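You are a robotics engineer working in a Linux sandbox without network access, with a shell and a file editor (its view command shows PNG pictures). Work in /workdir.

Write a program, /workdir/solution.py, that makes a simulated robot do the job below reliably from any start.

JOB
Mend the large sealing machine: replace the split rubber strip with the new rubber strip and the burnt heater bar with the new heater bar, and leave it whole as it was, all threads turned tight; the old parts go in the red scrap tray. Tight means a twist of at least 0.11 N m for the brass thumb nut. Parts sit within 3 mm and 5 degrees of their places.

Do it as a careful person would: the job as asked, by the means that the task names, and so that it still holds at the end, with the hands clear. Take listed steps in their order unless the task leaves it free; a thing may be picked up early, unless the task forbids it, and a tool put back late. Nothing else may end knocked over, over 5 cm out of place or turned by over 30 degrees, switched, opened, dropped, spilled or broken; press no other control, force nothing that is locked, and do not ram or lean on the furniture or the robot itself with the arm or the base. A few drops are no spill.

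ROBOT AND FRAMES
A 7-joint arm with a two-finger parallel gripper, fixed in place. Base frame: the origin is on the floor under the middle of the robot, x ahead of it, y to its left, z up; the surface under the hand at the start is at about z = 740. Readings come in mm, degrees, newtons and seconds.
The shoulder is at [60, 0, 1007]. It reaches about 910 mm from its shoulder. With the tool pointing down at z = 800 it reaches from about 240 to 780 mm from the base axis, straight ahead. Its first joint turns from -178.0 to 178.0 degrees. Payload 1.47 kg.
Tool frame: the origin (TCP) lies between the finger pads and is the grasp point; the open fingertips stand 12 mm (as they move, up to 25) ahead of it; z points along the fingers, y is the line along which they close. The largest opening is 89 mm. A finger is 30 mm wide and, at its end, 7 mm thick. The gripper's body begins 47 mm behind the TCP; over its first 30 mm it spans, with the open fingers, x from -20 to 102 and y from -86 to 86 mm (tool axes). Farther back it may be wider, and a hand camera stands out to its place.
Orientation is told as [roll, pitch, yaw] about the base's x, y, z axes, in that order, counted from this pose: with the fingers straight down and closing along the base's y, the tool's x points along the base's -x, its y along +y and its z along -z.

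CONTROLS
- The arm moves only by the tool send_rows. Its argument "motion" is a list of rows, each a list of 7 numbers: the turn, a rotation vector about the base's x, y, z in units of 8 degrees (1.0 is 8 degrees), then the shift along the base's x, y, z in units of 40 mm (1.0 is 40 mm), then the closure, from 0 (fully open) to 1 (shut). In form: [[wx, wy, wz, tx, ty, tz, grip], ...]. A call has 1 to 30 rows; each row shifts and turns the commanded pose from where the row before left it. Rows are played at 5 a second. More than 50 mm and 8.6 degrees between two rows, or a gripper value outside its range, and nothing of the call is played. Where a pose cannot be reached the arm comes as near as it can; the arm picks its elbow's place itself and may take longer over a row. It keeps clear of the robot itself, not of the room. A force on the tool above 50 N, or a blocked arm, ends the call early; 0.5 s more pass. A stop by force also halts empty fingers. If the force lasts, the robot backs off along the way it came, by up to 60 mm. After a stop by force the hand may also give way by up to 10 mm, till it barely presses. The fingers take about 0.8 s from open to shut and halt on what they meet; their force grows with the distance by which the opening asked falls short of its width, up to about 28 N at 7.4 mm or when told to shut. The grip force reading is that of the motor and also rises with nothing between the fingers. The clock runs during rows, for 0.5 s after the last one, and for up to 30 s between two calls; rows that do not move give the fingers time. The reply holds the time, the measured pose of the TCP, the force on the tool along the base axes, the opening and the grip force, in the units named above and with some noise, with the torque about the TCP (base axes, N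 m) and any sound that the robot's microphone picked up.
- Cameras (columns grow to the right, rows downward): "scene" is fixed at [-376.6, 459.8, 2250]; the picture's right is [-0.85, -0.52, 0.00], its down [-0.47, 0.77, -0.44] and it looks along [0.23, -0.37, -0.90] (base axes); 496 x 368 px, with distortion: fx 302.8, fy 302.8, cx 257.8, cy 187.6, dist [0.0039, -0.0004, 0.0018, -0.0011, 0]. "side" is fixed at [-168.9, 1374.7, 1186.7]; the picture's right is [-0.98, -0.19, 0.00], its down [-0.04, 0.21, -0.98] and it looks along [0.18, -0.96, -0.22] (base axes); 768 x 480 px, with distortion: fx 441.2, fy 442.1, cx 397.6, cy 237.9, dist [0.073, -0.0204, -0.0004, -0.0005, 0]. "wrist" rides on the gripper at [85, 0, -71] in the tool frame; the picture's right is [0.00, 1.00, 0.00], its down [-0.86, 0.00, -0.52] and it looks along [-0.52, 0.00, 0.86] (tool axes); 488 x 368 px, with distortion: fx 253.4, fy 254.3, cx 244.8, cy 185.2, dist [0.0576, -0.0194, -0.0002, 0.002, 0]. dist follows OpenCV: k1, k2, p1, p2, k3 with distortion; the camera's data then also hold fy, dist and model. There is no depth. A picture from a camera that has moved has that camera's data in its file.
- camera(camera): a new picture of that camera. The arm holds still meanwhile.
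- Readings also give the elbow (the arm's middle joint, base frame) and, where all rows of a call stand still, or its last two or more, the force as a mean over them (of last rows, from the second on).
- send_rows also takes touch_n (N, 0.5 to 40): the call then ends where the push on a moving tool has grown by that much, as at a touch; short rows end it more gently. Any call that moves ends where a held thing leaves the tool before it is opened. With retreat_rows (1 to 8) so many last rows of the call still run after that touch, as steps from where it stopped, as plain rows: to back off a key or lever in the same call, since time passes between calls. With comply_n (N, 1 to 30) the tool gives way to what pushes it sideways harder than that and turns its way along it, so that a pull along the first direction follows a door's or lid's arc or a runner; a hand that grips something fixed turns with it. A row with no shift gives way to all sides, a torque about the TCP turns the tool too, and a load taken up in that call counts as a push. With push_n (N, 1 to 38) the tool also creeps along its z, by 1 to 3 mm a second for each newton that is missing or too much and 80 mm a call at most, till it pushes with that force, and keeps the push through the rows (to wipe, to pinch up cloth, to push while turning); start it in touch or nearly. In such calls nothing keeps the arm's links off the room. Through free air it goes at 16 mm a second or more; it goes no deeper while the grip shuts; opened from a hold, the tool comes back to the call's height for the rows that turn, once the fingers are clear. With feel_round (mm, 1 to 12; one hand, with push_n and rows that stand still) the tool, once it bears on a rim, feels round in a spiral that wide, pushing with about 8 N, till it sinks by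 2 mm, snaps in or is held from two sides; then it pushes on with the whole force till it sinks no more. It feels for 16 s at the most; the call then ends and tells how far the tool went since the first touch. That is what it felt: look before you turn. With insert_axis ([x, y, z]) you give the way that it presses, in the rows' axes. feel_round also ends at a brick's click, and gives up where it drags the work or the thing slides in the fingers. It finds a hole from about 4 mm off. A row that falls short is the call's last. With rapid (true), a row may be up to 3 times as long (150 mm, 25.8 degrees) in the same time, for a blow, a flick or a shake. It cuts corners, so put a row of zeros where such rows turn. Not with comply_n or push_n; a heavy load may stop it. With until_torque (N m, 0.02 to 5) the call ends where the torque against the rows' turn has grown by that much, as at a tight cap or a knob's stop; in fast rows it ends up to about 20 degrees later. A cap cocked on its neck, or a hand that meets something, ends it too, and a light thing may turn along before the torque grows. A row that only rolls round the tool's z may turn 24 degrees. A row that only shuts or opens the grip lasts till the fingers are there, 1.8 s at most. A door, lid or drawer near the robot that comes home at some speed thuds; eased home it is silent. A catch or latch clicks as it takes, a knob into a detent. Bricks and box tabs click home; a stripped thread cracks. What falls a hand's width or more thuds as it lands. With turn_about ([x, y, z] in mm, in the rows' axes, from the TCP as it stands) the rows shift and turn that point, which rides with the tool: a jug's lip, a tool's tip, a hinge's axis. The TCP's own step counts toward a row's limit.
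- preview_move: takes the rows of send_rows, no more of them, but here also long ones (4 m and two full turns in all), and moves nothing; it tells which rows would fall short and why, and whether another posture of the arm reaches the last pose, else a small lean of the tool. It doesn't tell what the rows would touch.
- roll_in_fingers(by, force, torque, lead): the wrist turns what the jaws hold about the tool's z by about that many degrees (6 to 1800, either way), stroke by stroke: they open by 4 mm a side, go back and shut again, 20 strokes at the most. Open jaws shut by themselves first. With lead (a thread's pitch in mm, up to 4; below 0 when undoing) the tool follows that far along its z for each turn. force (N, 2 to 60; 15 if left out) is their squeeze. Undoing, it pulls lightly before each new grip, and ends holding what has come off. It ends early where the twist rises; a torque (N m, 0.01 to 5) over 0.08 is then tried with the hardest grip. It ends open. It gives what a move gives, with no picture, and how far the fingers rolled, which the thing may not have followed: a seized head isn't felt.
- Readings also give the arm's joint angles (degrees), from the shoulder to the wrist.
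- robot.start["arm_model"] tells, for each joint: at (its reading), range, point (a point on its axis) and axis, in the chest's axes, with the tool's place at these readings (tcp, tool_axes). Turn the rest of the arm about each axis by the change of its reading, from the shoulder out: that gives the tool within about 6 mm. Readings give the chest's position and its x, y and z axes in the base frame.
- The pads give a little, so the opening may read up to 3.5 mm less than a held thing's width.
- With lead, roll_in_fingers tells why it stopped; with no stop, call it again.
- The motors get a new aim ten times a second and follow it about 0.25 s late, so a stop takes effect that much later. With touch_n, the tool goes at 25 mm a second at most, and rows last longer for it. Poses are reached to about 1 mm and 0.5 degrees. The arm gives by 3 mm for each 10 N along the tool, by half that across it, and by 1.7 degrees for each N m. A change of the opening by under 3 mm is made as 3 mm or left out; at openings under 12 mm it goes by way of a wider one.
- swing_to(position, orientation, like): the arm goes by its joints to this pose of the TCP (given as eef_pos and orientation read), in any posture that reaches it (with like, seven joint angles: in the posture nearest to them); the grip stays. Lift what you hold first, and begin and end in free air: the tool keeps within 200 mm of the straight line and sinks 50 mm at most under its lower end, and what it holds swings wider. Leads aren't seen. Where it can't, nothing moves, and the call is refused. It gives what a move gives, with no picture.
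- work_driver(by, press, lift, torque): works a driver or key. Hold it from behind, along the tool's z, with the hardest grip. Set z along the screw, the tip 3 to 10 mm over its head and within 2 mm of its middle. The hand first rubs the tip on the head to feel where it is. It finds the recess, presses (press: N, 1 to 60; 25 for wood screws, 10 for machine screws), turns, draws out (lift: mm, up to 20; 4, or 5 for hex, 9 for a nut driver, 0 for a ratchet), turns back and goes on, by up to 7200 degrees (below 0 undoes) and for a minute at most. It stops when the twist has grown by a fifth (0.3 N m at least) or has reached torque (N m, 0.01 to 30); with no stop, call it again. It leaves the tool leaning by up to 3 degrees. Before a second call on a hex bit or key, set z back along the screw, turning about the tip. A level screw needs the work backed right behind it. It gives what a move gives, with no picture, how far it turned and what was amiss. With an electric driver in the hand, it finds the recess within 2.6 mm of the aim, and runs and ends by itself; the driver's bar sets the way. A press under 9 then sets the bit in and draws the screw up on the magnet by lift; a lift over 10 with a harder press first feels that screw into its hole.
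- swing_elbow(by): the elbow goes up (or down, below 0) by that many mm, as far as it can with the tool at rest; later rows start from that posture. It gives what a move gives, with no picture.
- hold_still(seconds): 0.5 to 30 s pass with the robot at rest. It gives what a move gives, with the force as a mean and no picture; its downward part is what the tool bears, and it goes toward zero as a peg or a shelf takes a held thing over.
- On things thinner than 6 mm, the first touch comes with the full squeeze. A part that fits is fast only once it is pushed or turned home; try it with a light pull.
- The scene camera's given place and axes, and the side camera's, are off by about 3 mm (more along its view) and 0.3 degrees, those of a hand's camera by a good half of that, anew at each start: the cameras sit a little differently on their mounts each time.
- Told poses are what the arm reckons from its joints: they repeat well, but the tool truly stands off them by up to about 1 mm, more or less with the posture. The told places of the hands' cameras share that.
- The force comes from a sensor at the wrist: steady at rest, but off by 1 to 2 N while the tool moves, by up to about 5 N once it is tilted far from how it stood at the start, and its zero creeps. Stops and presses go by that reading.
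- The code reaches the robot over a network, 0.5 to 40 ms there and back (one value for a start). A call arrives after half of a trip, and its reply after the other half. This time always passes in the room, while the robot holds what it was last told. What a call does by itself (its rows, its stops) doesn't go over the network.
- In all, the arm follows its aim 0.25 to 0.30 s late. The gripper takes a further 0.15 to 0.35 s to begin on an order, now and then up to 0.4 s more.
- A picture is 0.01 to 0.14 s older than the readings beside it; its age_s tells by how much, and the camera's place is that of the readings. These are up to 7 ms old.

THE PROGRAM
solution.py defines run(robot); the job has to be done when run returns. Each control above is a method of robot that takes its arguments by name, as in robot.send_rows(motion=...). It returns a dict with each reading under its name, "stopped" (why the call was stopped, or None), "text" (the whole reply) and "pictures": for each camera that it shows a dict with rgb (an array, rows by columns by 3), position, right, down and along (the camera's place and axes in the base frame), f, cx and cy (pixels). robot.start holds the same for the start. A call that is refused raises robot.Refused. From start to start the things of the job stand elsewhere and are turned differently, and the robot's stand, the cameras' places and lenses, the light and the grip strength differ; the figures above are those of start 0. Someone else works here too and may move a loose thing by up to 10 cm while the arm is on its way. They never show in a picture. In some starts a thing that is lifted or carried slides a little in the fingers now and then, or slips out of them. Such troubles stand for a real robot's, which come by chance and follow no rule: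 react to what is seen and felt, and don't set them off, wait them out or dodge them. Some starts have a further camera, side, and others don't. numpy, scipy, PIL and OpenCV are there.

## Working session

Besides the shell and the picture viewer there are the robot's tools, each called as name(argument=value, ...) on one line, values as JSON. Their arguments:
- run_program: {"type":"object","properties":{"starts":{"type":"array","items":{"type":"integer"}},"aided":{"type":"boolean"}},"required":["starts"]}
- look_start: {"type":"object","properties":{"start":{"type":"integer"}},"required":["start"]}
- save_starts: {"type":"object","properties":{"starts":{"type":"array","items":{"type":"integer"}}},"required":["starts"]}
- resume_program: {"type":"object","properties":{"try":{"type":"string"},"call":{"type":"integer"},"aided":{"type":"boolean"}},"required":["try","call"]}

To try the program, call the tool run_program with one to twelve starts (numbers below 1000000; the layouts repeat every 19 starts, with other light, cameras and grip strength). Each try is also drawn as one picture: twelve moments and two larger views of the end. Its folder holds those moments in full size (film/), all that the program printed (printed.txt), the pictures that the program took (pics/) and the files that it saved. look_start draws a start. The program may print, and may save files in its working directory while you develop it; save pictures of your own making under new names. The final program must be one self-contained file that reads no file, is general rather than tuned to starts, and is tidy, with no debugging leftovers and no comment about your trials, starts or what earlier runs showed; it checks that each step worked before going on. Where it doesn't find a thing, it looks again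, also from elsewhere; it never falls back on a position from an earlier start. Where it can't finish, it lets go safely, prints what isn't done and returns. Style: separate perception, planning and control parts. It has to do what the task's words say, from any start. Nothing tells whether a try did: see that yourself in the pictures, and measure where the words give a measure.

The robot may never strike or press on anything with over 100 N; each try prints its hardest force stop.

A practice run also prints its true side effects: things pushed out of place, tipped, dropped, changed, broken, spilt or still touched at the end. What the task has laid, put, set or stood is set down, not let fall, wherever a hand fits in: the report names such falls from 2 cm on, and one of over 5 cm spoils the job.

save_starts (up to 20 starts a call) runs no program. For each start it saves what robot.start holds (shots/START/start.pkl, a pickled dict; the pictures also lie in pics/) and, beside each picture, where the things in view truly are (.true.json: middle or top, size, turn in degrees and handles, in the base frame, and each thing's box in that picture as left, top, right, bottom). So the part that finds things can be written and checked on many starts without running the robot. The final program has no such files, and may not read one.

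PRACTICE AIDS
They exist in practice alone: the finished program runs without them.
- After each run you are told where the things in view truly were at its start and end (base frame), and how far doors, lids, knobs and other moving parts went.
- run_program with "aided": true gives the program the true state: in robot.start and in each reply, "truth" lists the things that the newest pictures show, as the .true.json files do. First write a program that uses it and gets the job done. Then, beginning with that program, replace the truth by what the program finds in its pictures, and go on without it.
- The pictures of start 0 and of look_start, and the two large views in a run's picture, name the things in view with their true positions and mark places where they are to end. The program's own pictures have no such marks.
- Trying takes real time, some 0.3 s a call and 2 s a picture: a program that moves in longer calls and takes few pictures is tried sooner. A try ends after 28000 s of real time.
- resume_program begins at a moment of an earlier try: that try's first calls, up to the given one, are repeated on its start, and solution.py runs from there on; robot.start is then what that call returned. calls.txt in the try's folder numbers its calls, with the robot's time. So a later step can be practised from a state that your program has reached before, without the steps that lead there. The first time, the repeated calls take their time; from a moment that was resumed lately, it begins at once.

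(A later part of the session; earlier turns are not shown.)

```bash
cd /workdir && cat src/a_head.py src/b_things.py
```

```text
"""Mends the large sealing machine: a new rubber strip, a new heater bar, the old ones scrapped.

All lengths are in mm and all angles in degrees, in the base frame unless told otherwise.
"""
from dataclasses import dataclass, field, replace
from functools import partial
from itertools import product

import cv2
import numpy as np
from scipy.spatial.transform import Rotation

# ---------------------------------------------------------------- geometry

UP = np.array([0.0, 0.0, 1.0])
STILL = np.zeros(3)
DOWNWARD = np.diag([-1.0, 1.0, -1.0])
SHOULDER = np.array([60.0, 0.0, 1007.0])
TABLE = 740.0
FULL_OPENING = 88.8
FINGERTIP = 25.0
ENDS = (1, -1)


def unit(yaw):
    return np.array([np.cos(np.radians(yaw)), np.sin(np.radians(yaw)), 0.0])


def at(point, z):
    return np.array([point[0], point[1], z], float)


def heading(vector):
    return np.degrees(np.arctan2(vector[1], vector[0]))


def azimuth(point):
    return heading(point - SHOULDER)


def span(a, b):
    """Horizontal distance."""
    return np.hypot(a[0] - b[0], a[1] - b[1])


def wrap(angle, period=360.0):
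    return (angle + period / 2) % period - period / 2


def turn(vector):
    return Rotation.from_rotvec(vector, degrees=True).as_matrix()


def tip_length(opening):
    """How far the fingertips stand ahead of the TCP."""
    return np.interp(opening, [0, 12, 20, 30, 40, 60, 88.8], [24.2, 24.9, 25.2, 24.8, 24.1, 21.0, 12.2])


@dataclass(frozen=True)
class Pose:
    """A frame. A thing's frame lies on its underside: u runs along it, v across it and w up."""

    origin: np.ndarray
    axes: np.ndarray

    @staticmethod
    def flat(origin, yaw):
        return Pose(np.array(origin, float), turn(UP * yaw))

    @property
    def yaw(self):
        return heading(self.axes[:, 0])

    def point(self, u, v=0.0, w=0.0):
        return self.origin + self.axes @ np.array([u, v, w])

    def place(self, points):
        return points @ self.axes.T + self.origin

    def local(self, points):
        return (points - self.origin) @ self.axes

    def moved(self, u=0.0, v=0.0, w=0.0, roll=0.0, pitch=0.0, yaw=0.0):
        """Shifted and turned in its own axes."""
        return Pose(self.point(u, v, w), self.axes @ turn([roll, pitch, yaw]))

    def shifted(self, vector):
        return Pose(self.origin + vector, self.axes)

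    def raised(self, by):
        return self.shifted(UP * by)

    def at_height(self, z):
        return Pose(at(self.origin, z), self.axes)

    def within(self, frame):
        return Pose(frame.local(self.origin), frame.axes.T @ self.axes)

    def carried(self, frame):
        return Pose(frame.place(self.origin), frame.axes @ self.axes)

    def gap(self, other, length):
        """The larger horizontal distance between the ends of a thing that long in the two poses."""
        return max(span(self.point(u), other.point(u)) for u in (-length / 2, length / 2))


ORIGIN = Pose(STILL, np.eye(3))


# ---------------------------------------------------------------- the things

# The machine's frame lies midway between the studs; its v points to the open lid.
MACHINE_LENGTH, MACHINE_V, HINGE_V = 306.0, (-23.0, 183.0), 80.0
DECK = 24.0
RING_V = (42.0, 118.0)
RING_SIZE, RING_POCKET = (219.7, 30.0, 10.0), (220.6, 30.5)
GROOVE_V, GROOVE_FLOOR = 160.0, 20.0
RECESS_FLOOR = 21.0
STUD_U, STUD_TOP, NUT_TOP = 122.0, 36.0, 43.0

STRIP_SIZE = (210.0, 10.8, 14.0)
CROWN_RADIUS, FOOT_RADIUS = 3.3, 1.2
BAR_SIZE = (266.0, 13.8, 13.0)
BODY_LENGTH, TAB_HEIGHT = 210.0, 3.0
NUT_SIZE, NUT_HEAD, NUT_PITCH = (20.6, 20.6, 18.0), 10.0, 0.7
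TRAY_SIZE, TRAY_BASE, TRAY_FLOOR = (307.5, 107.5, 22.0), (304.0, 104.0), 4.0

# The solid parts of the machine and the tray, as boxes: u and v of the middle, then length, width and height.
RING_BOXES = (*((0, v + side, 220, 7, 34) for v in RING_V for side in (11.5, -11.5)),
              *((u, v, 7, 30, 34) for v in RING_V for u in (106.5, -106.5)))
MACHINE_BOXES = ((0, HINGE_V, 306, 206, DECK), *RING_BOXES, *((u, 0, 4, 4, STUD_TOP) for u in (STUD_U, -STUD_U)),
                 *((u, HINGE_V, 66, 10, 40) for u in (108, -108)), *((u, HINGE_V, 4, 190, 36) for u in (148, -148)))
SEAT_BOXES = ((0, GROOVE_V, 212, 11, DECK), (0, 0, 268, 15, DECK))
TRAY_BOXES = ((0, 0, 304, 104, TRAY_FLOOR), *((0, v, 308, 5, 22) for v in (51.5, -51.5)),
              *((u, 0, 5, 108, 22) for u in (151.5, -151.5)))

# Bounds on light, red and yellow, in tones relative to the table's wood.
BLACK_RUBBER = ((-1.6, -0.22, -0.37), (-0.4, -0.1, -0.17))
GREY_RUBBER = ((-0.6, -0.16, -0.26), (-0.08, -0.085, -0.14))
BRIGHT_METAL = ((-0.1, -0.2, -0.33), (0.75, -0.03, 0.1))
BURNT_METAL = ((-1.7, -0.12, -0.25), (-0.35, 0.16, -0.03))
BRASS = ((-1.0, 0.0, 0.55), (0.3, 0.14, 1.0))
BURNT_BRASS = ((-1.5, 0.02, 0.22), (0.1, 0.22, 0.6))
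FEET = (0, 1, -1, 2)


@dataclass(frozen=True)
class Outline:
    """A convex solid whose silhouette shows as a fall of one tone from inside to outside."""

    corners: np.ndarray
    tone: str
    sign: float = 1.0
    where: object = None


@dataclass(frozen=True)
class Shape:
    """How a thing is known: by its outlines, and from afar by patches of colour at one height.

    foot tells where its underside points: 0 down, 1 or -1 along v or against it, 2 up.
    paint and tab_paint are the least and the most light, red and yellow that a long thing shows on any side.
    """

    size: tuple
    outlines: tuple
    patches: tuple
    patch_height: float
    symmetry: float = 180.0
    foot: int = 0
    paint: tuple = None
    tab_paint: tuple = None


def block(u, v, w):
    return np.array([[a, b, c] for a in u for b in v for c in w], float)


def box(size, margin=0.0):
    length, width, height = size
    return block((-length / 2 - margin, length / 2 + margin), (-width / 2 - margin, width / 2 + margin),
                 (-margin, height + margin))


def rectangle(size, v, w):
    return block((-size[0] / 2, size[0] / 2), (v - size[1] / 2, v + size[1] / 2), (w,))


def both_ends(colour, u0, u1, v0, v1):
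    return (colour, u0, u1, v0, v1), (colour, -u1, -u0, v0, v1)


def both_sides(colour, u0, u1, v0, v1):
    return (colour, u0, u1, v0, v1), (colour, u0, u1, -v1, -v0)


def nut_outline(u, top, where=None):
    """The knurled head, without the collar under it."""
    rim = [[u, 0, w] + NUT_SIZE[0] / 2 * unit(a) for a in range(0, 360, 10) for w in (top - NUT_HEAD, top)]
    return Outline(np.array(rim), "yellow", 1, where)


def machine_shape(with_nuts):
    outlines = [Outline(np.vstack([rectangle(RING_SIZE, v, DECK + RING_SIZE[2]), rectangle(RING_POCKET, v, DECK)]),
                        "light", -1, lambda p, v=v: (abs(p[:, 0]) < 95) | (abs(p[:, 1] - v) < 7))
                for v in RING_V]
    if with_nuts:
        top = DECK + NUT_SIZE[2]
        outlines += [nut_outline(u, top, lambda p: p[:, 2] > top - 8) for u in (STUD_U, -STUD_U)]
    patches = (("dark", -100, 100, 27, 57), ("dark", -100, 100, 103, 133), ("white", -60, 60, 62, 74),
               ("white", -100, 100, 139, 150), *both_ends("white", 118, 143, 25, 65),
               *both_ends("white", 118, 143, 100, 175), *both_ends("not white", 112, 132, -6, 6))
    return Shape((MACHINE_LENGTH, MACHINE_V[1] - MACHINE_V[0], DECK), tuple(outlines), patches, DECK + 4, 360.0)


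def rolled(corners, size, foot):
    """A long thing's points and its size when it lies with its underside that way."""
    length, width, height = size
    size = (length, height, width) if foot % 2 else size
    return (corners - UP * height / 2) @ turn([-90 * foot, 0, 0]) + UP * size[2] / 2, size


def strip_shape(colour, paint, foot):
    length, width, height = STRIP_SIZE
    profile = [(side * (width / 2 - r + r * np.cos(a)), height / 2 + top * (height / 2 - r + r * np.sin(a)))
               for top, r in ((1, CROWN_RADIUS), (-1, FOOT_RADIUS)) for side in (1, -1)
               for a in np.linspace(0, np.pi / 2, 5)]
    body = np.array([[u, v, w] for u in (-length / 2, length / 2) for v, w in profile])
    corners, size = rolled(body, STRIP_SIZE, foot)
    patches = (*both_ends(colour, 0, 60, -3, 3), *both_ends(colour, 60, 102, -3, 3),
               *both_sides("not " + colour, -95, 95, 13, 19), *both_ends("not " + colour, 112, 126, -4, 4),
               *both_ends("not brass", 110, 130, -4, 4))
    return Shape(size, (Outline(corners, "glow", -1),), patches, height / 2, foot=foot, paint=paint)


def bar_shape(paint, tab_paint, foot):
    length, width, height = BAR_SIZE
    half = BODY_LENGTH / 2
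    tab, size = rolled(block((half, length / 2), (-width / 2, width / 2), (0, TAB_HEIGHT)), BAR_SIZE, foot)
    outlines = (Outline(rectangle((BODY_LENGTH, size[1]), 0, size[2]), "blue"),
                *(Outline(tab * (end, 1, 1), "yellow", 1, lambda p: abs(p[:, 0]) > half + 6) for end in ENDS))
    patches = (*both_ends("brass", 112, 131, -4, 4), *both_ends("not dark", 0, 98, -4, 4),
               *both_ends("not brass", 0, 95, -4, 4), *both_ends("not brass", 140, 150, -4, 4),
               ("not brass", 110, 134, 13, 19), ("not brass", -134, -110, -19, -13))
    return Shape(size, outlines, patches, height / 2, foot=foot, paint=paint, tab_paint=tab_paint)


def tray_shape():
    length, width, height = TRAY_SIZE
    outline = Outline(np.vstack([rectangle(TRAY_SIZE, 0, height - 1), rectangle(TRAY_BASE, 0, 1)]), "red", 1,
                      lambda p: (abs(p[:, 0]) < length / 2 - 18) | (abs(p[:, 1]) < width / 2 - 18))
    patches = (*both_ends("red", 0, 110, -50, 50), *both_ends("red", 110, 150, -45, 45),
               *both_sides("not red", -140, 140, 62, 72), *both_ends("not red", 162, 172, -45, 45))
    return Shape(TRAY_SIZE, (outline,), patches, height / 2)


def nut_shape():
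    patches = (("brass", -6, 6, -6, 6), *both_ends("not brass", 19, 25, -10, 10),
               *both_sides("not brass", -10, 10, 19, 25))
    return Shape(NUT_SIZE, (nut_outline(0, NUT_SIZE[2]),), patches, 13.0, 3.0)


MACHINE, WHOLE_MACHINE = machine_shape(False), machine_shape(True)
NEW_STRIP = tuple(strip_shape("dark", BLACK_RUBBER, foot) for foot in FEET)
OLD_STRIP = tuple(strip_shape("grey", GREY_RUBBER, foot) for foot in FEET)
NEW_BAR = tuple(bar_shape(BRIGHT_METAL, BRASS, foot) for foot in FEET)
OLD_BAR = tuple(bar_shape(BURNT_METAL, BURNT_BRASS, foot) for foot in FEET)
TRAY, NUT = tray_shape(), nut_shape()
```

```bash
cd /workdir && cat src/c_perception.py
```

```text
# ---------------------------------------------------------------- perception

WOOD_CHROMA = (0.16, 0.33)
MOUNT_DOUBT = np.array([2.0, 2.0, 2.5, 0.2, 0.2, 0.2])
MAP_CELL = 2.0
STIRRED, MOVED = 2.5, 5.0

# A long thing's lit top shows better than its sides, which makes it seem that much higher.
LIT_TOP = 2.0

# How far a guessed pose may be off: along u, v and w, then about them.
RESTING = (5.0, 5.0, 0.0, 0.0, 0.0, 3.0)
UNMOVED = (2.0, 2.0, 0.0, 0.0, 0.0, 0.2)
SHIMMED = (5.0, 5.0, 0.0, 0.3, 0.5, 3.0)


def ramp(x, low, high):
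    return np.clip((x - low) / (high - low), 0.0, 1.0)


def sample(image, pixels):
    """Bilinear reading of an image at a two-dimensional array of pixel positions."""
    return cv2.remap(image, pixels.astype(np.float32), None, cv2.INTER_LINEAR, borderMode=cv2.BORDER_REPLICATE)


class View:
    """A wrist picture in tones relative to the table's wood, with its camera and the fingers masked.

    mount is the correction of the camera's told pose; all views share it.
    """

    def __init__(self, picture, tool, opening, mount):
        self.picture, self.tool, self.mount = picture, tool, mount
        self.told = Pose(np.array(picture["position"], float),
                         np.column_stack([picture[k] for k in ("right", "down", "along")]))
        self.rgb = picture["rgb"].astype(np.float32)
        self.clear = np.zeros(self.rgb.shape[:2], np.uint8)
        self.clear[2:-2, 2:-2] = 1
        tip = tip_length(opening)
        for side in (1, -1):
            inner = opening / 2 - 0.5
            pad = block((-16, 16), (side * inner, side * (inner + 8.5)), (tip + 0.5, tip - 30))
            link = block((-19, 19), (side * (inner + 3), side * (inner + 24)), (tip - 42, tip - 60))
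            self.hide(tool.place(np.vstack([pad, link])))
        self.hide(tool.place(block((-20, 20), (-90, 90), (tip - 62, tip - 70))))
        self.tones = self.measure_tones()

    @property
    def camera(self):
        return self.told.moved(*self.mount)

    def project(self, points, camera=None):
        """Pixel positions; points far off the optical axis land outside the picture."""
        p = (camera or self.camera).local(points)
        x, y = (np.clip(p[..., i] / np.maximum(p[..., 2], 1.0), -1.5, 1.5) for i in (0, 1))
        k1, k2, p1, p2, k3 = self.picture.get("dist", np.zeros(5))
        r2 = x * x + y * y
        radial = 1 + r2 * (k1 + r2 * (k2 + r2 * k3))
        x, y = (x * radial + 2 * p1 * x * y + p2 * (r2 + 2 * x * x),
                y * radial + 2 * p2 * x * y + p1 * (r2 + 2 * y * y))
        f = self.picture["f"]
        return np.stack([x * f + self.picture["cx"], y * self.picture.get("fy", f) + self.picture["cy"]], -1)

    def hull(self, corners):
        return cv2.convexHull(self.project(corners).round().astype(np.int32))

    def hide(self, corners):
        """Masks a convex solid that stands in front of the scene."""
        hull = self.hull(corners)
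        cv2.fillConvexPoly(self.clear, hull, 0)
        cv2.polylines(self.clear, [hull], True, 0, 7)

    def shows(self, pixels):
        rows, columns = self.clear.shape
        x, y = np.moveaxis(pixels.round().astype(int), -1, 0)
        return self.clear[np.clip(y, 0, rows - 1), np.clip(x, 0, columns - 1)] > 0

    def measure_tones(self):
        log = np.log(cv2.GaussianBlur(self.rgb, (0, 0), 0.6) + 4)
        light, red, yellow = log.mean(2), log[..., 0] - log[..., 1], log[..., 1] - log[..., 2]
        usable = (self.clear > 0) & (light > np.log(50))
        wood, level = np.array(WOOD_CHROMA), np.median(light[self.clear > 0])
        for reach in (0.14, 0.1, 0.07, 0.05):
            alike = usable & (np.hypot(red - wood[0], yellow - wood[1]) < reach)
            if alike.mean() > 0.02:
                wood, level = np.array([np.median(red[alike]), np.median(yellow[alike])]), np.median(light[alike])
        light, red, yellow = (np.float32(t) for t in (light - level, red - wood[0], yellow - wood[1]))
        return {"light": light, "red": red, "yellow": yellow,
                "glow": light + (2 * red + yellow) / 3, "blue": light - (red + 2 * yellow) / 3}

    def colours(self):
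        """How far each pixel belongs to each class of colour, from 0 to 1."""
        light, red, yellow = (self.tones[k] for k in ("light", "red", "yellow"))
        neutral = ramp(-red - yellow, 0.12, 0.28)
        scarlet = ramp(red, 0.25, 0.45) * ramp(-yellow, -0.1, 0.05)
        return {"dark": ramp(-light, 0.25, 0.6) * (1 - scarlet),
                "white": neutral * ramp(light, -0.2, 0.15),
                "grey": ramp(0.1 - red - yellow, 0.2, 0.35) * ramp(-light, -0.15, 0.05),
                "red": scarlet,
                "brass": ramp(yellow, 0.18, 0.45) * ramp(-red, -0.28, -0.18)}


def search(shape, views, z, centre, radius, allowed=None):
    """Rough poses of a shape whose frame lies at height z, the likeliest first, from its colour patches."""
    names = sorted({patch[0].split()[-1] for patch in shape.patches})
    margin = int(max(max(map(abs, patch[1:])) for patch in shape.patches) / MAP_CELL) + 1
    inner = int(radius / MAP_CELL)
    half = inner + int(1.3 * margin) + 1
    steps = np.arange(-half, half + 1) * MAP_CELL
    x, y = np.meshgrid(steps + centre[0], steps + centre[1])
    ground = np.stack([x, y, np.full_like(x, z + shape.patch_height)], -1)
    sums, weights = np.zeros(x.shape + (len(names),), np.float32), np.zeros(x.shape, np.float32)
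    for view in views:
        pixels = view.project(ground)
        rays = view.camera.origin - ground
        weight = np.float32(view.shows(pixels) * (rays[..., 2] / np.linalg.norm(rays, axis=-1)) ** 6)
        colours = view.colours()
        sums += np.stack([sample(colours[name], pixels) for name in names], -1) * weight[..., None]
        weights += weight
    layers = [np.where(weights > 1e-3, sums[..., i] / (weights + 1e-9), 0.3).astype(np.float32)
              for i in range(len(names))]

    window = np.arange(half - inner, half + inner + 1)
    du, dv = np.meshgrid(steps[window], steps[window])
    found = []
    for yaw in np.arange(0.0, shape.symmetry, 3.0):
        spin = cv2.getRotationMatrix2D((half, half), yaw, 1.0)
        tables = {name: cv2.integral(cv2.warpAffine(layer, spin, layer.shape), sdepth=cv2.CV_32F)
                  for name, layer in zip(names, layers)}
        score = np.float32(np.hypot(du, dv) <= radius)
        for colour, *bounds in shape.patches:
            u0, u1, v0, v1 = (int(round(b / MAP_CELL)) + extra for b, extra in zip(bounds, (0, 1, 0, 1)))
            left, right, top, bottom = (slice(window[0] + k, window[-1] + k + 1) for k in (u0, u1, v0, v1))
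            table = tables[colour.split()[-1]]
            share = (table[bottom, right] - table[top, right] - table[bottom, left] + table[top, left])
            share /= (u1 - u0) * (v1 - v0)
            score *= np.clip(1 - share if colour.startswith("not") else share, 0.02, 1.0)
        for _ in range(4):
            row, column = np.unravel_index(score.argmax(), score.shape)
            origin = at(centre, z) + du[row, column] * unit(yaw) + dv[row, column] * unit(yaw + 90)
            found.append((score[row, column], Pose.flat(origin, yaw)))
            score[max(row - 8, 0):row + 9, max(column - 20, 0):column + 21] = 0

    best = []
    for score, pose in sorted(found, key=lambda item: -item[0]):
        if (score > 0.004 and len(best) < 4 and (allowed is None or allowed(pose))
                and all(span(pose.origin, other.origin) > 20 for _, other in best)):
            best.append((score, pose))
    return best


@dataclass
class Edges:
    """Points of an outline, in the thing's frame, and where one view shows them."""

    view: View
    points: np.ndarray
    normals: np.ndarray
    targets: np.ndarray
    found: np.ndarray
    across: np.ndarray

    def misses(self, pose, camera=None):
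        return ((self.targets - self.view.project(pose.place(self.points), camera)) * self.normals).sum(1)


def silhouette(outline, pose, eye):
    """Points along an outline's silhouette, seen from above, and its anticlockwise direction there."""
    rays = pose.place(outline.corners) - eye
    flat = rays[:, :2] / np.maximum(-rays[:, 2:], 1.0)
    ring = outline.corners[cv2.convexHull(np.float32(flat * 1000), returnPoints=False)[:, 0]]
    points, directions = [], []
    for a, b in zip(ring, np.roll(ring, -1, 0)):
        length = np.linalg.norm(b - a)
        count = int(np.ceil(length / (1.0 if length < 40 else 3.0)))
        points += [a + (b - a) * (i + 0.5) / count for i in range(count)]
        directions += [(b - a) / max(length, 1e-9)] * count
    points, directions = np.array(points), np.array(directions)
    keep = slice(None) if outline.where is None else outline.where(points)
    return points[keep], directions[keep]


def find_edges(view, outline, pose, reach):
    """Looks for the outline's edge within reach pixels of where the pose puts it."""
    points, directions = silhouette(outline, pose, view.camera.origin)
    pixels = view.project(pose.place(points))
    tangents = view.project(pose.place(points + 0.2 * directions)) - pixels
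    tangents /= np.linalg.norm(tangents, axis=1, keepdims=True) + 1e-9
    normals = np.column_stack([-tangents[:, 1], tangents[:, 0]])
    seen = view.shows(pixels + 3 * normals) & view.shows(pixels - 3 * normals)
    if not seen.any():
        return None
    points, directions, pixels, tangents, normals = (a[seen] for a in (points, directions, pixels, tangents, normals))

    def profile(image, centres, offsets):
        spots = centres[:, None] + offsets[None, :, None] * normals[:, None]
        return sum(sample(image, spots + k * tangents[:, None]) for k in (-0.7, 0.0, 0.7)) / 3

    offsets = np.arange(-reach - 1, reach + 1.1, 0.5)
    tone = outline.sign * profile(view.tones[outline.tone], pixels, offsets)
    fall, offsets = tone[:, :-4] - tone[:, 4:], offsets[2:-2]
    fall *= view.shows(pixels[:, None] + offsets[None, :, None] * normals[:, None])
    best = (fall * np.exp(-0.5 * (offsets / reach) ** 2)).argmax(1)
    found = (fall[np.arange(len(best)), best] > 0.08) & (best > 0) & (best < len(offsets) - 1)
    targets = pixels + offsets[best, None] * normals

    offsets = np.arange(-2.5, 2.6, 0.5)
    colour = profile(view.rgb, targets, offsets)
    step = colour[:, 8] - colour[:, 2]
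    slope = np.maximum(((colour[:, 2:] - colour[:, :-2]) * step[:, None]).sum(2), 0.0)
    slope = np.maximum(slope - 0.5 * slope.max(1, keepdims=True), 0.0)
    targets += ((slope * offsets[1:-1]).sum(1) / (slope.sum(1) + 1e-9))[:, None] * normals
    return Edges(view, points, normals, targets, found, abs(directions[:, 0]) < 0.7)


@dataclass
class Fit:
    """A fitted pose, the shares of the edges along and across the thing that bear it out, and its misfit."""

    shape: Shape
    pose: Pose
    along: float = 0.0
    across: float = 0.0
    misfit: float = np.inf

    @property
    def good(self):
        return self.along > 0.42 and self.across > 0.4


def fit(shape, views, guess, doubt, reach=10.0, calibrate=False):
    """Fits a shape's outlines to the views' edges, starting from a guess with the given doubts.

    With calibrate, the views' shared camera correction is fitted as well.
    """
    mount = views[0].mount
    doubt = np.concatenate([doubt, MOUNT_DOUBT if calibrate else np.zeros(6)])
    free = np.flatnonzero(doubt)
    state = np.concatenate([np.zeros(6), mount])

    def residuals(s):
        pose, cameras = guess.moved(*s[:6]), {view: view.told.moved(*s[6:]) for view in views}
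        return np.concatenate([e.misses(pose, cameras[e.view]) for e in edges])

    for width in np.geomspace(reach, 2.0, 5):
        edges = [find_edges(view, outline, guess.moved(*state[:6]), width)
                 for view in views for outline in shape.outlines]
        edges = [e for e in edges if e]
        if not edges:
            return Fit(shape, guess)
        found = np.concatenate([e.found for e in edges])
        misses = residuals(state)
        slopes = np.column_stack([(misses - residuals(state + 0.01 * np.eye(12)[i])) / 0.01 for i in free])
        change = np.zeros(len(free))
        for scale in np.geomspace(width, width / 5, 6):
            weights = found / (1 + ((misses - slopes @ change) / scale) ** 2) ** 2
            change = np.linalg.solve(slopes.T @ (slopes * weights[:, None]) + np.diag(doubt[free] ** -2.0),
                                     slopes.T @ (misses * weights) - state[free] / doubt[free] ** 2)
        state[free] += change
        mount[:] = state[6:]
        misses = misses - slopes @ change
    misses = np.where(found, np.minimum(abs(misses), 1.5), 1.5)
    across = np.concatenate([e.across for e in edges])
    agrees = misses < 1.0
    misfit = sum(weight * np.mean(misses[part] ** 2) for part, weight in ((~across, 1), (across, 2)) if part.any())
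    return Fit(shape, guess.moved(*state[:6]), agrees[~across].sum() / max((~across).sum(), 10),
               agrees[across].mean() if across.sum() > 5 else 1.0, misfit)


def recognise(shapes, views, guess, doubt):
    """The best fit among the ways in which a thing may lie."""
    return min((fit(shape, views, guess, doubt) for shape in shapes), key=lambda found: (not found.good, found.misfit))


def relief(solids, margin):
    """The heights of the solids, grown by a margin, as a function of points."""
    corner, heights = SHOULDER[:2] - 1000, np.full((2000, 2000), TABLE, np.float32)
    for pose, size in sorted(solids, key=lambda solid: solid[0].origin[2] + solid[1][2]):
        outline = pose.place(rectangle(np.add(size, 2 * margin), 0, 0))[:, :2] - corner
        cv2.fillConvexPoly(heights, cv2.convexHull(np.int32(outline.round())), pose.origin[2] + size[2])
    return lambda points: sample(heights, points[..., :2] - corner)


def along(lines, offsets):
    """Points on lines, each of which is a pair of its middle and its direction."""
    return lines[:, :1] + np.asarray(offsets, float)[:, None] * lines[:, 1:]


class Tracer:
    """Finds a long thing at any height, slope and roll, by its paint in views from several sides.

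    Its paint counts for less on the decoys: solids at known places that may look like it.
    """

    RADIUS, UNSEEN = 6.5, 0.3
    TONE_STEP = np.float32([0.15, 0.04, 0.06])

    def __init__(self, shape, views, solids, decoys):
        self.shape, self.views = shape, views
        self.floor, self.bed, self.support = (relief(solids, margin) for margin in (-1, 2, 6))
        self.maps = [self.map_of(view, decoys) for view in views]

    def map_of(self, view, decoys):
        """Each pixel's three tones, its likeness to the thing's body and its likeness to the tabs."""
        tones = np.dstack([view.tones[name] for name in ("light", "red", "yellow")])
        body, tab = (np.exp(-(((tones - np.clip(tones, *np.float32(paint))) / self.TONE_STEP) ** 2).sum(-1))
                     for paint in (self.shape.paint, self.shape.tab_paint or self.shape.paint))
        trust = np.ones_like(body)
        for corners in decoys:
            cv2.fillConvexPoly(trust, view.hull(corners), 0.5)
        layers = np.dstack([tones / self.TONE_STEP, body * trust]), cv2.blur(tab, (3, 3))
        for layer in layers:
            layer[view.clear == 0] = np.nan
        return layers

    def lay(self, lines):
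        """Puts level lines to rest on what lies under them."""
        u = np.linspace(-0.5, 0.5, 20) * self.shape.size[0]
        ground = self.bed(along(lines, u))
        slopes = (ground[:, None, 10:] - ground[:, :10, None]) / (u[10:] - u[:10, None])
        middles = (ground[:, None, 10:] - slopes * u[10:]).reshape(len(lines), -1)
        best = np.arange(len(lines)), middles.argmax(1)
        lines[:, :, 2] = np.column_stack([middles[best] + self.RADIUS, slopes.reshape(len(lines), -1)[best]])
        return lines

    def rest(self, lines):
        """How deep each line sinks into what lies under it, and how far either half hovers over it."""
        u = np.linspace(-0.5, 0.5, 60) * self.shape.size[0]
        points = along(lines, u)
        underside = points[..., 2] - self.RADIUS
        gaps = underside - self.support(points)
        sink = (self.floor(points) - underside)[:, abs(u) < BODY_LENGTH / 2].max(1)
        return np.maximum([sink, np.maximum(gaps[:, :33].min(1), gaps[:, 27:].min(1))], 0)

    def evidence(self, lines, view, body_map, tab_map):
        """The logarithm of how well one view bears each line out, along its sides and at its ends."""
        aside = np.cross(lines[:, 1], lines[:, 0] - view.camera.origin)[:, None]
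        aside /= np.linalg.norm(aside, axis=-1, keepdims=True)

        def edge(inside, outside):
            a, b = (sample(body_map, view.project(points)) for points in (inside, outside))
            return a[..., 3] * (0.2 + 0.8 * ramp(np.linalg.norm((a - b)[..., :3], axis=-1), 0.7, 2.2))

        points = along(lines, np.linspace(-96, 96, 13))
        sides = np.sqrt(np.prod([edge(points + 3.5 * way * aside, points + 10.5 * way * aside) for way in ENDS], 0))
        if self.shape.tab_paint:
            points = along(lines, (-128, -119, -110, 110, 119, 128))
            ends = np.max([sample(tab_map, view.project(points + v * aside)) for v in (-5, 0, 5)], 0)
        else:
            ends = edge(along(lines, (-101, 101)), along(lines, (-110, 110)))
        sides, ends = (np.nan_to_num(part, nan=self.UNSEEN) for part in (sides, ends.reshape(len(lines), 2, -1)))
        return np.log(sides.mean(1) + 0.04) + np.log(ends.mean(2) + 0.1).mean(1)

    def score(self, lines):
        seen = np.mean([self.evidence(lines, view, *maps) for view, maps in zip(self.views, self.maps)], 0)
        return seen + np.log(0.3 + 0.7 * np.exp(-(self.rest(lines) ** 2).sum(0) / 100))

    def find(self, guess, spread, rng):
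        """The likeliest pose and its score, from 0 to about 1; the search is densest near the guess."""
        u, v, yaw = (rng.standard_t(2, (30000, 3)) * (spread, spread, spread / 4)).T
        middles = guess.origin + np.clip(np.column_stack([u, v]), -600, 600) @ guess.axes[:, :2].T
        lines = self.lay(np.stack([middles, np.array([unit(guess.yaw + a) for a in yaw])], 1))
        scores = self.score(lines)
        for keep, scale in zip((200, 120, 80, 50, 30, 15, 8, 4, 2, 1), np.geomspace(1, 0.25, 10)):
            noise = scale * rng.normal(size=(keep, 4000 // keep, 7)) * rng.uniform(size=(keep, 4000 // keep, 7))
            noise[:, 0] = 0
            steps = noise[..., :6].reshape(keep, -1, 2, 3) * ((4, 4, 6), (0.04, 0.04, 0.12))
            tries = lines[np.argsort(-scores)[:keep], None] + steps
            tries[:, :, 1] /= np.linalg.norm(tries[:, :, 1], axis=-1, keepdims=True)
            tries[:, :, 0] += 70 * noise[..., 6:] * tries[:, :, 1]
            results = self.score(tries.reshape(-1, 2, 3)).reshape(keep, -1)
            lines, scores = tries[np.arange(keep), results.argmax(1)], results.max(1)
        middle, direction = np.average(tries[0], 0, np.exp((results[0] - scores[0]) / 0.04))
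        pose = Pose.flat(middle - UP * LIT_TOP, heading(direction)).moved(pitch=-np.degrees(np.arcsin(direction[2])))
        return np.exp(scores[0]), pose.moved(w=-self.RADIUS)


@dataclass(eq=False)
class Thing:
    """What is known of a thing: the ways it may lie (upright first), its pose and the views that show it there.

    It is loose once it has left its first place and lost from a fall till it is seen again. After a fall it is
    rough: its pose is known only to some millimetres, and its roll not at all. snags are solids that the fingers
    have met beside it.
    """

    name: str
    shapes: tuple
    shape: Shape = None
    pose: Pose = None
    loose: bool = False
    lost: bool = False
    rough: bool = False
    views: list = field(default_factory=list)
    snags: list = field(default_factory=list)

    def expect(self, pose, shape=None, rough=False):
        self.pose, self.shape, self.rough, self.lost = pose, shape or self.shapes[0], rough, False
        self.views = []

    def spot(self, views, level, centre, radius, allowed):
        """Searches the views for the thing, lying flat at that level; tells whether it was found."""
        for score, pose in search(self.shapes[0], views, level, centre, radius, allowed):
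            result = recognise(self.shapes, views, pose, RESTING)
            if result.good and (score > 0.25 or min(result.along, result.across) > 0.65):
                self.expect(result.pose, result.shape)
                return True
        return False

    def follow(self, view):
        """Takes in a new view and tells how far the thing is from where it was thought to be.

        A shift along the thing counts for less, as not every view shows its ends.
        """
        result = recognise(self.shapes, [view], self.pose, RESTING)
        if not result.good:
            return np.inf
        ends = np.outer((0.5, -0.5), (self.shape.size[0], 0, 0))
        shift = (abs(self.pose.local(result.pose.place(ends)) - ends) * (0.3, 1, 0)).max()
        self.views = self.views[-5:] + [view] if shift < STIRRED else [view]
        result = recognise(self.shapes, self.views, result.pose, RESTING)
        self.pose, self.shape = result.pose, result.shape
        return shift


def calibrate(views, guess):
    """The machine's pose and the camera's correction, from views at several turns of the wrist."""
    pose = fit(WHOLE_MACHINE, views, guess, SHIMMED, calibrate=True).pose
    resting = pose.at_height(TABLE + abs(pose.axes[2, 0]) * MACHINE_LENGTH / 2)
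    return fit(WHOLE_MACHINE, views, resting, SHIMMED, reach=4.0, calibrate=True)
```

```bash
cd /workdir && cat src/d_planning.py src/e_control.py
```

```text
# ---------------------------------------------------------------- planning

WRIST_BACK, WRIST_ASIDE, LONGEST_STRETCH = 247.0, 76.0, 641.0
WRIST_RANGE = 160.0
CAMERA_AHEAD, CAMERA_BACK = 85.0, 71.0
CARRY_LEVEL, HOVER = TABLE + 52.0, 44.0
TIP_ROLL = 61.5
STROKE = 280.0
FINGER_PROFILE = ((0, 0), (3.5, 0), (7, 0), (10, 7.5), (12.5, 7.5))
ANY_OFFSET, GRIP_DEPTH = (0, 25, 50, 70, 88), 7.5


def hand(position, yaw, lean=STILL):
    return Pose(np.array(position, float), turn(lean) @ turn(UP * yaw) @ DOWNWARD)


def lean_of(tool):
    axis = np.cross(-UP, tool.axes[:, 2])
    sine = np.linalg.norm(axis)
    return axis * np.degrees(np.arctan2(sine, -tool.axes[2, 2])) / max(sine, 1e-9)


def yaw_of(tool):
    """The tool's yaw, counted so that the wrist never passes its stop between two such values."""
    facing = azimuth(tool.origin)
    return facing - (facing - heading(-turn(-lean_of(tool)) @ tool.axes[:, 0])) % 360


def mid_yaw(point):
    """The yaw at which the wrist is in the middle of its range."""
    return azimuth(point) - 180


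def wrist_turn(tool):
    return abs(yaw_of(tool) - mid_yaw(tool.origin))


def stretch(tool):
    """The distance from the shoulder to the wrist."""
    flange = tool.point(0, 0, -WRIST_BACK) - SHOULDER
    aside = flange - tool.axes[:, 2] * (flange @ tool.axes[:, 2])
    return np.linalg.norm(flange - WRIST_ASIDE * aside / np.linalg.norm(aside))


def feasible(tool):
    return stretch(tool) <= LONGEST_STRETCH and wrist_turn(tool) <= WRIST_RANGE


def viewpoint(position, yaw):
    """An upright hand as near to that position and yaw as the arm allows."""
    middle = mid_yaw(position)
    tool = hand(position, middle + np.clip(wrap(yaw - middle), -WRIST_RANGE, WRIST_RANGE))
    while stretch(tool) > LONGEST_STRETCH:
        tool = tool.shifted(2 * unit(middle))
    return tool


def square_yaws(pose, point):
    """The four yaws square to a thing, the easiest for the wrist first."""
    middle = mid_yaw(point)
    return sorted((middle + wrap(pose.yaw + k - middle) for k in range(0, 360, 90)), key=lambda yaw: abs(yaw - middle))


def screwing_yaws(machine, point, way):
    """The wrist's first and last yaw for turning a nut, anticlockwise for way 1; the one at which the nut is
    free of its thread is square to the machine."""
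    middle = mid_yaw(point)
    square = max(yaw for yaw in square_yaws(machine, point) if yaw < middle + WRIST_RANGE - 8)
    return (middle - STROKE / 2, square)[::way]


def survey_poses(radius, azimuths):
    return [hand(at(SHOULDER + radius * unit(a), TABLE + 340), a - 90) for a in azimuths]


def overview(centre, height, side=1):
    """A hand that shows the surroundings of a point, looking across the way from the robot to it."""
    yaw = azimuth(centre) - 90 * side
    return viewpoint(centre - 40 * unit(azimuth(centre)) + 50 * unit(yaw) + UP * height, yaw)


def end_views(thing, tool):
    """Hands that show the profile of a long thing's ends, the nearer turn first."""
    reach = thing.shape.size[0] / 2 - 15
    hands = [viewpoint(thing.pose.point(end * reach, 0, 66), thing.pose.yaw + 90 - 90 * end) for end in (1, -1)]
    return sorted(hands, key=lambda other: abs(yaw_of(other) - yaw_of(tool)))


def side_views(pose, height, tool):
    """Hands that show a whole long thing from either side, with the camera that high; the nearer turn first."""
    centre = at(pose.origin, TABLE + DECK + height - CAMERA_BACK)
    hands = [viewpoint(centre + (CAMERA_AHEAD - 0.3 * height) * unit(yaw), yaw)
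             for yaw in (pose.yaw + 90, pose.yaw - 90)]
    return sorted(hands, key=lambda other: abs(yaw_of(other) - yaw_of(tool)))


def grip_views(thing, grip):
    """Hands turned as for a grip: with the camera straight over the thing's end, and over the grip itself."""
    side = np.sign(grip.axes[:, 0] @ thing.pose.axes[:, 0])
    over_end = thing.pose.point(side * (thing.shape.size[0] / 2 - CAMERA_AHEAD + 8))
    return [viewpoint(at(over_end, max(over_end[2], thing.pose.origin[2]) + 75), yaw_of(grip)), grip.raised(HOVER)]


def hand_on(pose, side, offset, rise):
    """The hand across a long thing, its camera towards the given end and its TCP that far over the underside."""
    return Pose(pose.point(side * offset, 0, rise), pose.axes @ np.diag([side, -side, -1.0]))


def grip_on(thing, side, offset, depth):
    """A grip with the fingertips that far below the thing's top, leaning only as far as reach demands."""
    middle = thing.pose.moved(w=thing.shape.size[2] - depth)
    for lean in sorted(range(-20, 21), key=abs):
        grip = hand_on(middle.moved(roll=lean), side, offset, FINGERTIP)
        if feasible(grip) and feasible(grip.raised(55)):
            return grip
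    return None


def clearance(points, solids):
    """How near the points come to the nearest of the solids, each a box with a pose and a size."""
    def gap(pose, size):
        u, v, w = pose.local(points).T
        return np.max([abs(u) - size[0] / 2, abs(v) - size[1] / 2, w - size[2]], 0).min()
    return min(gap(*solid) for solid in solids)


def room(tool, opening, solids):
    """The clearance of the fingers at that opening."""
    points = [[x, side * (opening / 2 + y), FINGERTIP - z]
              for x in range(-15, 16, 3) for side in (1, -1) for y, z in FINGER_PROFILE]
    return clearance(tool.place(np.array(points)), solids)


def best_grip(thing, solids, offsets=ANY_OFFSET, depth=GRIP_DEPTH, sides=ENDS):
    """The hand and its opening: roomy above all, then upright, at an early offset and easy on the wrist."""
    options = []
    for rank, offset in enumerate(offsets):
        for grip in filter(None, (grip_on(thing, side, offset, depth) for side in sides)):
            for play in (14, 9, 5) if thing.rough else (8, 4):
                opening = thing.shape.size[1] + play
                crowding = np.clip(2 - room(grip, opening, solids), 0, 4)
                cost = 20 * crowding + 30 * abs(grip.axes[2, 1]) + 12 * rank - play + wrist_turn(grip) / 200
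                options.append((cost, grip, opening))
    return min(options, key=lambda option: option[0])[1:] if options else None


def best_push(thing, solids):
    """The shut hand behind a thing's end and where it ends the shortest push that leaves room for a grip."""
    length, width, _ = thing.shape.size
    body = thing.pose.place(block(np.linspace(-length / 2, length / 2, 50), (-width / 4, width / 4), (2,)))

    def lane_room(lane):
        return min(1.5, *(room(tool, 0, solids) if feasible(tool) else 0 for tool in lane))

    for distance, way, side in product(range(20, 161, 20), ENDS, ENDS):
        ahead = way * thing.pose.axes[:, 0]
        start = grip_on(thing, side, -way * side * (length / 2 + 22), 4.5)
        choice = best_grip(replace(thing, pose=thing.pose.moved(way * distance)), solids)
        if start and choice and room(*choice, solids) > 1.9 and clearance(body + ahead * distance, solids) > -1:
            lane = max(([start.moved(v=aside).shifted(ahead * u) for u in range(0, distance + 21, 20)]
                        for aside in sorted(range(-9, 10), key=abs)), key=lane_room)
            if lane_room(lane) > 0.4:
                return lane[0], lane[-1]
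    return None


def squared(thing, tool):
    """A thing's pose in the tool frame once the pads have closed on it."""
    half = thing.shape.size[2] / 2
    middle = thing.pose.moved(w=half).within(tool)
    side = np.sign(middle.axes[0, 0])
    return Pose(middle.origin * (1, 0, 1) + UP * half, np.diag([side, -side, -1.0]))


def hand_for(target, held):
    """The hand that brings a thing, held in that pose, to its target."""
    return ORIGIN.within(held).carried(target)


def easier_way(target, held, tool):
    """The target or its half turn, whichever the wrist reaches with less turning."""
    def effort(way):
        goal = hand_for(way, held)
        return not feasible(goal), abs(yaw_of(goal) - yaw_of(tool))
    return min((target, target.moved(yaw=180)), key=effort)


def route(start, goal, height, turning_spot):
    """Waypoints up to a safe height, across and down; a large turn is made over the given spot."""
    if span(start.origin, goal.origin) < 6 and abs(yaw_of(goal) - yaw_of(start)) < 4:
        return [goal]
    up, over = (pose.at_height(max(pose.origin[2], height)) for pose in (start, goal))
    if abs(yaw_of(goal) - yaw_of(start)) < 30:
        return [up, over, goal]
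    spot, middle = at(turning_spot, max(height, min(up.origin[2], over.origin[2]))), mid_yaw(turning_spot)
    turns = [hand(spot, np.clip(yaw_of(pose), middle - WRIST_RANGE, middle + WRIST_RANGE)) for pose in (start, goal)]
    return [up, *turns, over, goal]


def over_tray(tray, point, margin=0.0):
    u, v, _ = tray.local(point)
    return abs(u) < TRAY_SIZE[0] / 2 + margin and abs(v) < TRAY_SIZE[1] / 2 + margin


def ends_of(thing):
    return thing.pose.place(np.outer((0.5, -0.5), (thing.shape.size[0], 0, 0)))


def lies_in(tray, thing):
    return all(over_tray(tray, end, -2) and end[2] < tray.origin[2] + TRAY_SIZE[2] - 8 for end in ends_of(thing))


def over_machine(machine, point, margin=0.0, far_edge=MACHINE_V[1]):
    u, v, _ = machine.local(point)
    return abs(u) < MACHINE_LENGTH / 2 + margin and MACHINE_V[0] - margin < v < far_edge + margin


def tray_frame(tray, machine):
    """The tray's frame with u away from the robot, and the sign of v on the side away from the machine."""
    frame = tray if tray.axes[:, 0] @ (tray.origin - SHOULDER) > 0 else tray.moved(yaw=180)
    return frame, -np.sign(frame.local(machine.point(0, HINGE_V))[1])


def scrap_place(tray, machine, aside):
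    frame, away = tray_frame(tray, machine)
    return frame.moved(v=away * aside, w=TRAY_FLOOR)


def staging_place(tray, machine):
    """A place across the tray's rims and beside the scrap in it, with u away from the machine."""
    frame, away = tray_frame(tray, machine)
    return frame.moved(70, 26 * away, TRAY_SIZE[2], yaw=90 * away)


def tipping_hand(place, back, held, height):
    """The hand rolled down towards the robot, with the middle of the held thing just over the place."""
    upright = hand_on(place, 1, 0, 0)
    axes = turn(np.cross(UP, back) * TIP_ROLL) @ upright.axes
    return Pose(place.point(0, 0, 20) - axes @ (held.origin - UP * height / 2), axes)


def dither(step, count):
    """Offsets to try in turn: none, then round a widening spiral."""
    return [step * np.sqrt(max(k - 1, 0) / 1.5) * unit(137.5 * k) for k in range(count)]


# ---------------------------------------------------------------- control

ROW_SHIFT, ROW_TURN, ROW_ROLL, MOST_ROWS = 40.0, 8.0, 23.9, 30
REST = (STILL, STILL)


class Trouble(Exception):
    """Something went wrong that another attempt may mend."""


class Arm:
    """Moves, grips and looks, and keeps track of what the fingers hold."""

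    def __init__(self, robot):
        self.robot, self.state = robot, robot.start
        self.opening = FULL_OPENING
        self.mount = np.zeros(6)
        self.sounds = ""
        self.load, self.held = None, None

    @property
    def tool(self):
        axes = Rotation.from_euler("xyz", self.state["orientation"], degrees=True).as_matrix() @ DOWNWARD
        return Pose(np.array(self.state["eef_pos"], float), axes)

    @property
    def z(self):
        return self.state["eef_pos"][2]

    @property
    def twist(self):
        """The torque with which a held thing resists being turned clockwise."""
        return self.state["ft_torque"][2]

    def play(self, steps, **stops):
        """Plays (turn, shift) steps and tells whether one of the given stops ended them."""
        closure = float(np.clip(1 - self.opening / FULL_OPENING, 0, 1))
        rows = [[*map(float, spin / ROW_TURN), *map(float, shift / ROW_SHIFT), closure] for spin, shift in steps]
        for first in range(0, len(rows), MOST_ROWS):
            self.state = self.robot.send_rows(motion=rows[first:first + MOST_ROWS], **stops)
            self.sounds += str(self.state.get("heard", ""))
            if self.load and self.state["width"] < 5:
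                fallen = self.forget_load()
                fallen.lost = True
                raise Trouble(f"the {fallen.name} slipped from the fingers")
            if self.state["stopped"]:
                if not {"touch_n", "until_torque"} & set(stops):
                    raise Trouble(f"the arm was stopped: {self.state['stopped']}")
                return True
        return False

    def follow(self, waypoints, step=ROW_SHIFT, **stops):
        steps, start = [], self.tool
        for goal in waypoints:
            shift, yaw, lean = goal.origin - start.origin, yaw_of(start), lean_of(start)
            more_yaw, more_lean = yaw_of(goal) - yaw, lean_of(goal) - lean
            count = max(np.linalg.norm(shift) / step, (abs(more_yaw) + np.linalg.norm(more_lean)) / ROW_TURN)
            count = max(int(np.ceil(count)), 1)
            axes = [hand(STILL, yaw + more_yaw * t, lean + more_lean * t).axes for t in np.linspace(0, 1, count + 1)]
            steps += [(Rotation.from_matrix(b @ a.T).as_rotvec(degrees=True), shift / count)
                      for a, b in zip(axes, axes[1:])] + [REST]
            start = goal
        return self.play(steps, **stops)

    def move(self, goal, step=ROW_SHIFT):
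        """Goes straight to a pose, once more if what the arm had given way leaves it short."""
        for _ in range(2):
            self.follow([goal], step)
            if np.linalg.norm(self.tool.origin - goal.origin) < 1.5:
                break

    def settle(self, goal, marks, tolerance):
        """Comes down to a pose until the marks (in the tool frame) are within the tolerance of it, level-wise."""
        for attempt in range(8):
            self.follow([goal.raised(3), goal] if attempt else [goal], step=20)
            misses = (self.tool.place(marks) - goal.place(marks))[:, :2]
            if np.linalg.norm(misses, axis=1).max() < tolerance * (1 + attempt / 8):
                break

    def feel(self, rise, force, step=1.0):
        """Moves slowly up or down and tells whether it met a force on the way."""
        count = max(int(np.ceil(abs(rise) / step)), 1)
        return self.play([(STILL, UP * rise / count)] * count + [REST], touch_n=force)

    def lower(self, z, force=2.0, step=1.5):
        return self.feel(z - self.z, force, step)

    def press(self, force, until=None):
        """Presses on from a touch up to a force or a sound, eases off and tells whether the sound came."""
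        self.sounds, start, depth = "", self.z, 0.0
        while depth < 30 and self.state["wrist_force"][2] < force and not (until and until in self.sounds):
            self.play([(STILL, -2 * UP), REST])
            depth += 2
        self.play([(STILL, UP * max(depth - (start - self.z) - 1, 0)), REST])
        return bool(until) and until in self.sounds

    def rub(self, radius, depth):
        """Presses that much deeper and circles on the spot."""
        path = [radius * min(2 * t, 1, 8 * (1 - t)) * unit(1080 * t) for t in np.linspace(0, 1, 28)]
        self.play([(STILL, -depth * UP)] + [(STILL, step) for step in np.diff(path, axis=0)] + [REST])

    def spin(self, angle, rise=0.0, rest=1, **stops):
        """Turns about the vertical, anticlockwise from above."""
        count = max(int(np.ceil(abs(angle) / ROW_ROLL)), 1)
        return self.play([(UP * angle / count, UP * rise / count)] * count + [REST] * rest, **stops)

    def forget_load(self):
        """Takes the load to be where the fingers last had it."""
        load, self.load = self.load, None
        if load:
            load.expect(self.held.carried(self.tool), load.shape)
        return load

    def open(self, opening):
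        self.forget_load()
        self.opening = opening
        self.play([REST] * 2)

    def close(self, thing):
        """Grips a thing, which must be as wide as it is in one of the ways it may lie."""
        self.opening = 0.0
        self.play([REST] * 2)
        fitting = [shape for shape in (thing.shape, *thing.shapes) if abs(self.state["width"] - shape.size[1]) < 1.7]
        if not fitting:
            self.open(max(self.state["width"], thing.shape.size[1]) + 6)
            thing.lost = thing.loose
            raise Trouble(f"the fingers did not close on the {thing.name} as they should")
        thing.shape = fitting[0]

    def take(self, thing, held):
        self.load, self.held = thing, held
        thing.loose, thing.snags = True, []

    def swing(self, goal):
        """Goes to a pose with the elbow up and the wrist wound as the planning expects."""
        yaw, facing = yaw_of(goal), azimuth(goal.origin)
        self.state = self.robot.swing_to(position=goal.origin.tolist(), orientation=[0.0, 0.0, float(wrap(yaw))],
                                         like=[float(facing), 0, 0, 100, 0, 80, float(facing - yaw - 180)])

    def look(self):
        self.play([REST] * 2)
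        picture = self.robot.camera(camera="wrist")["pictures"]["wrist"]
        return View(picture, self.tool, self.state["width"], self.mount)
```

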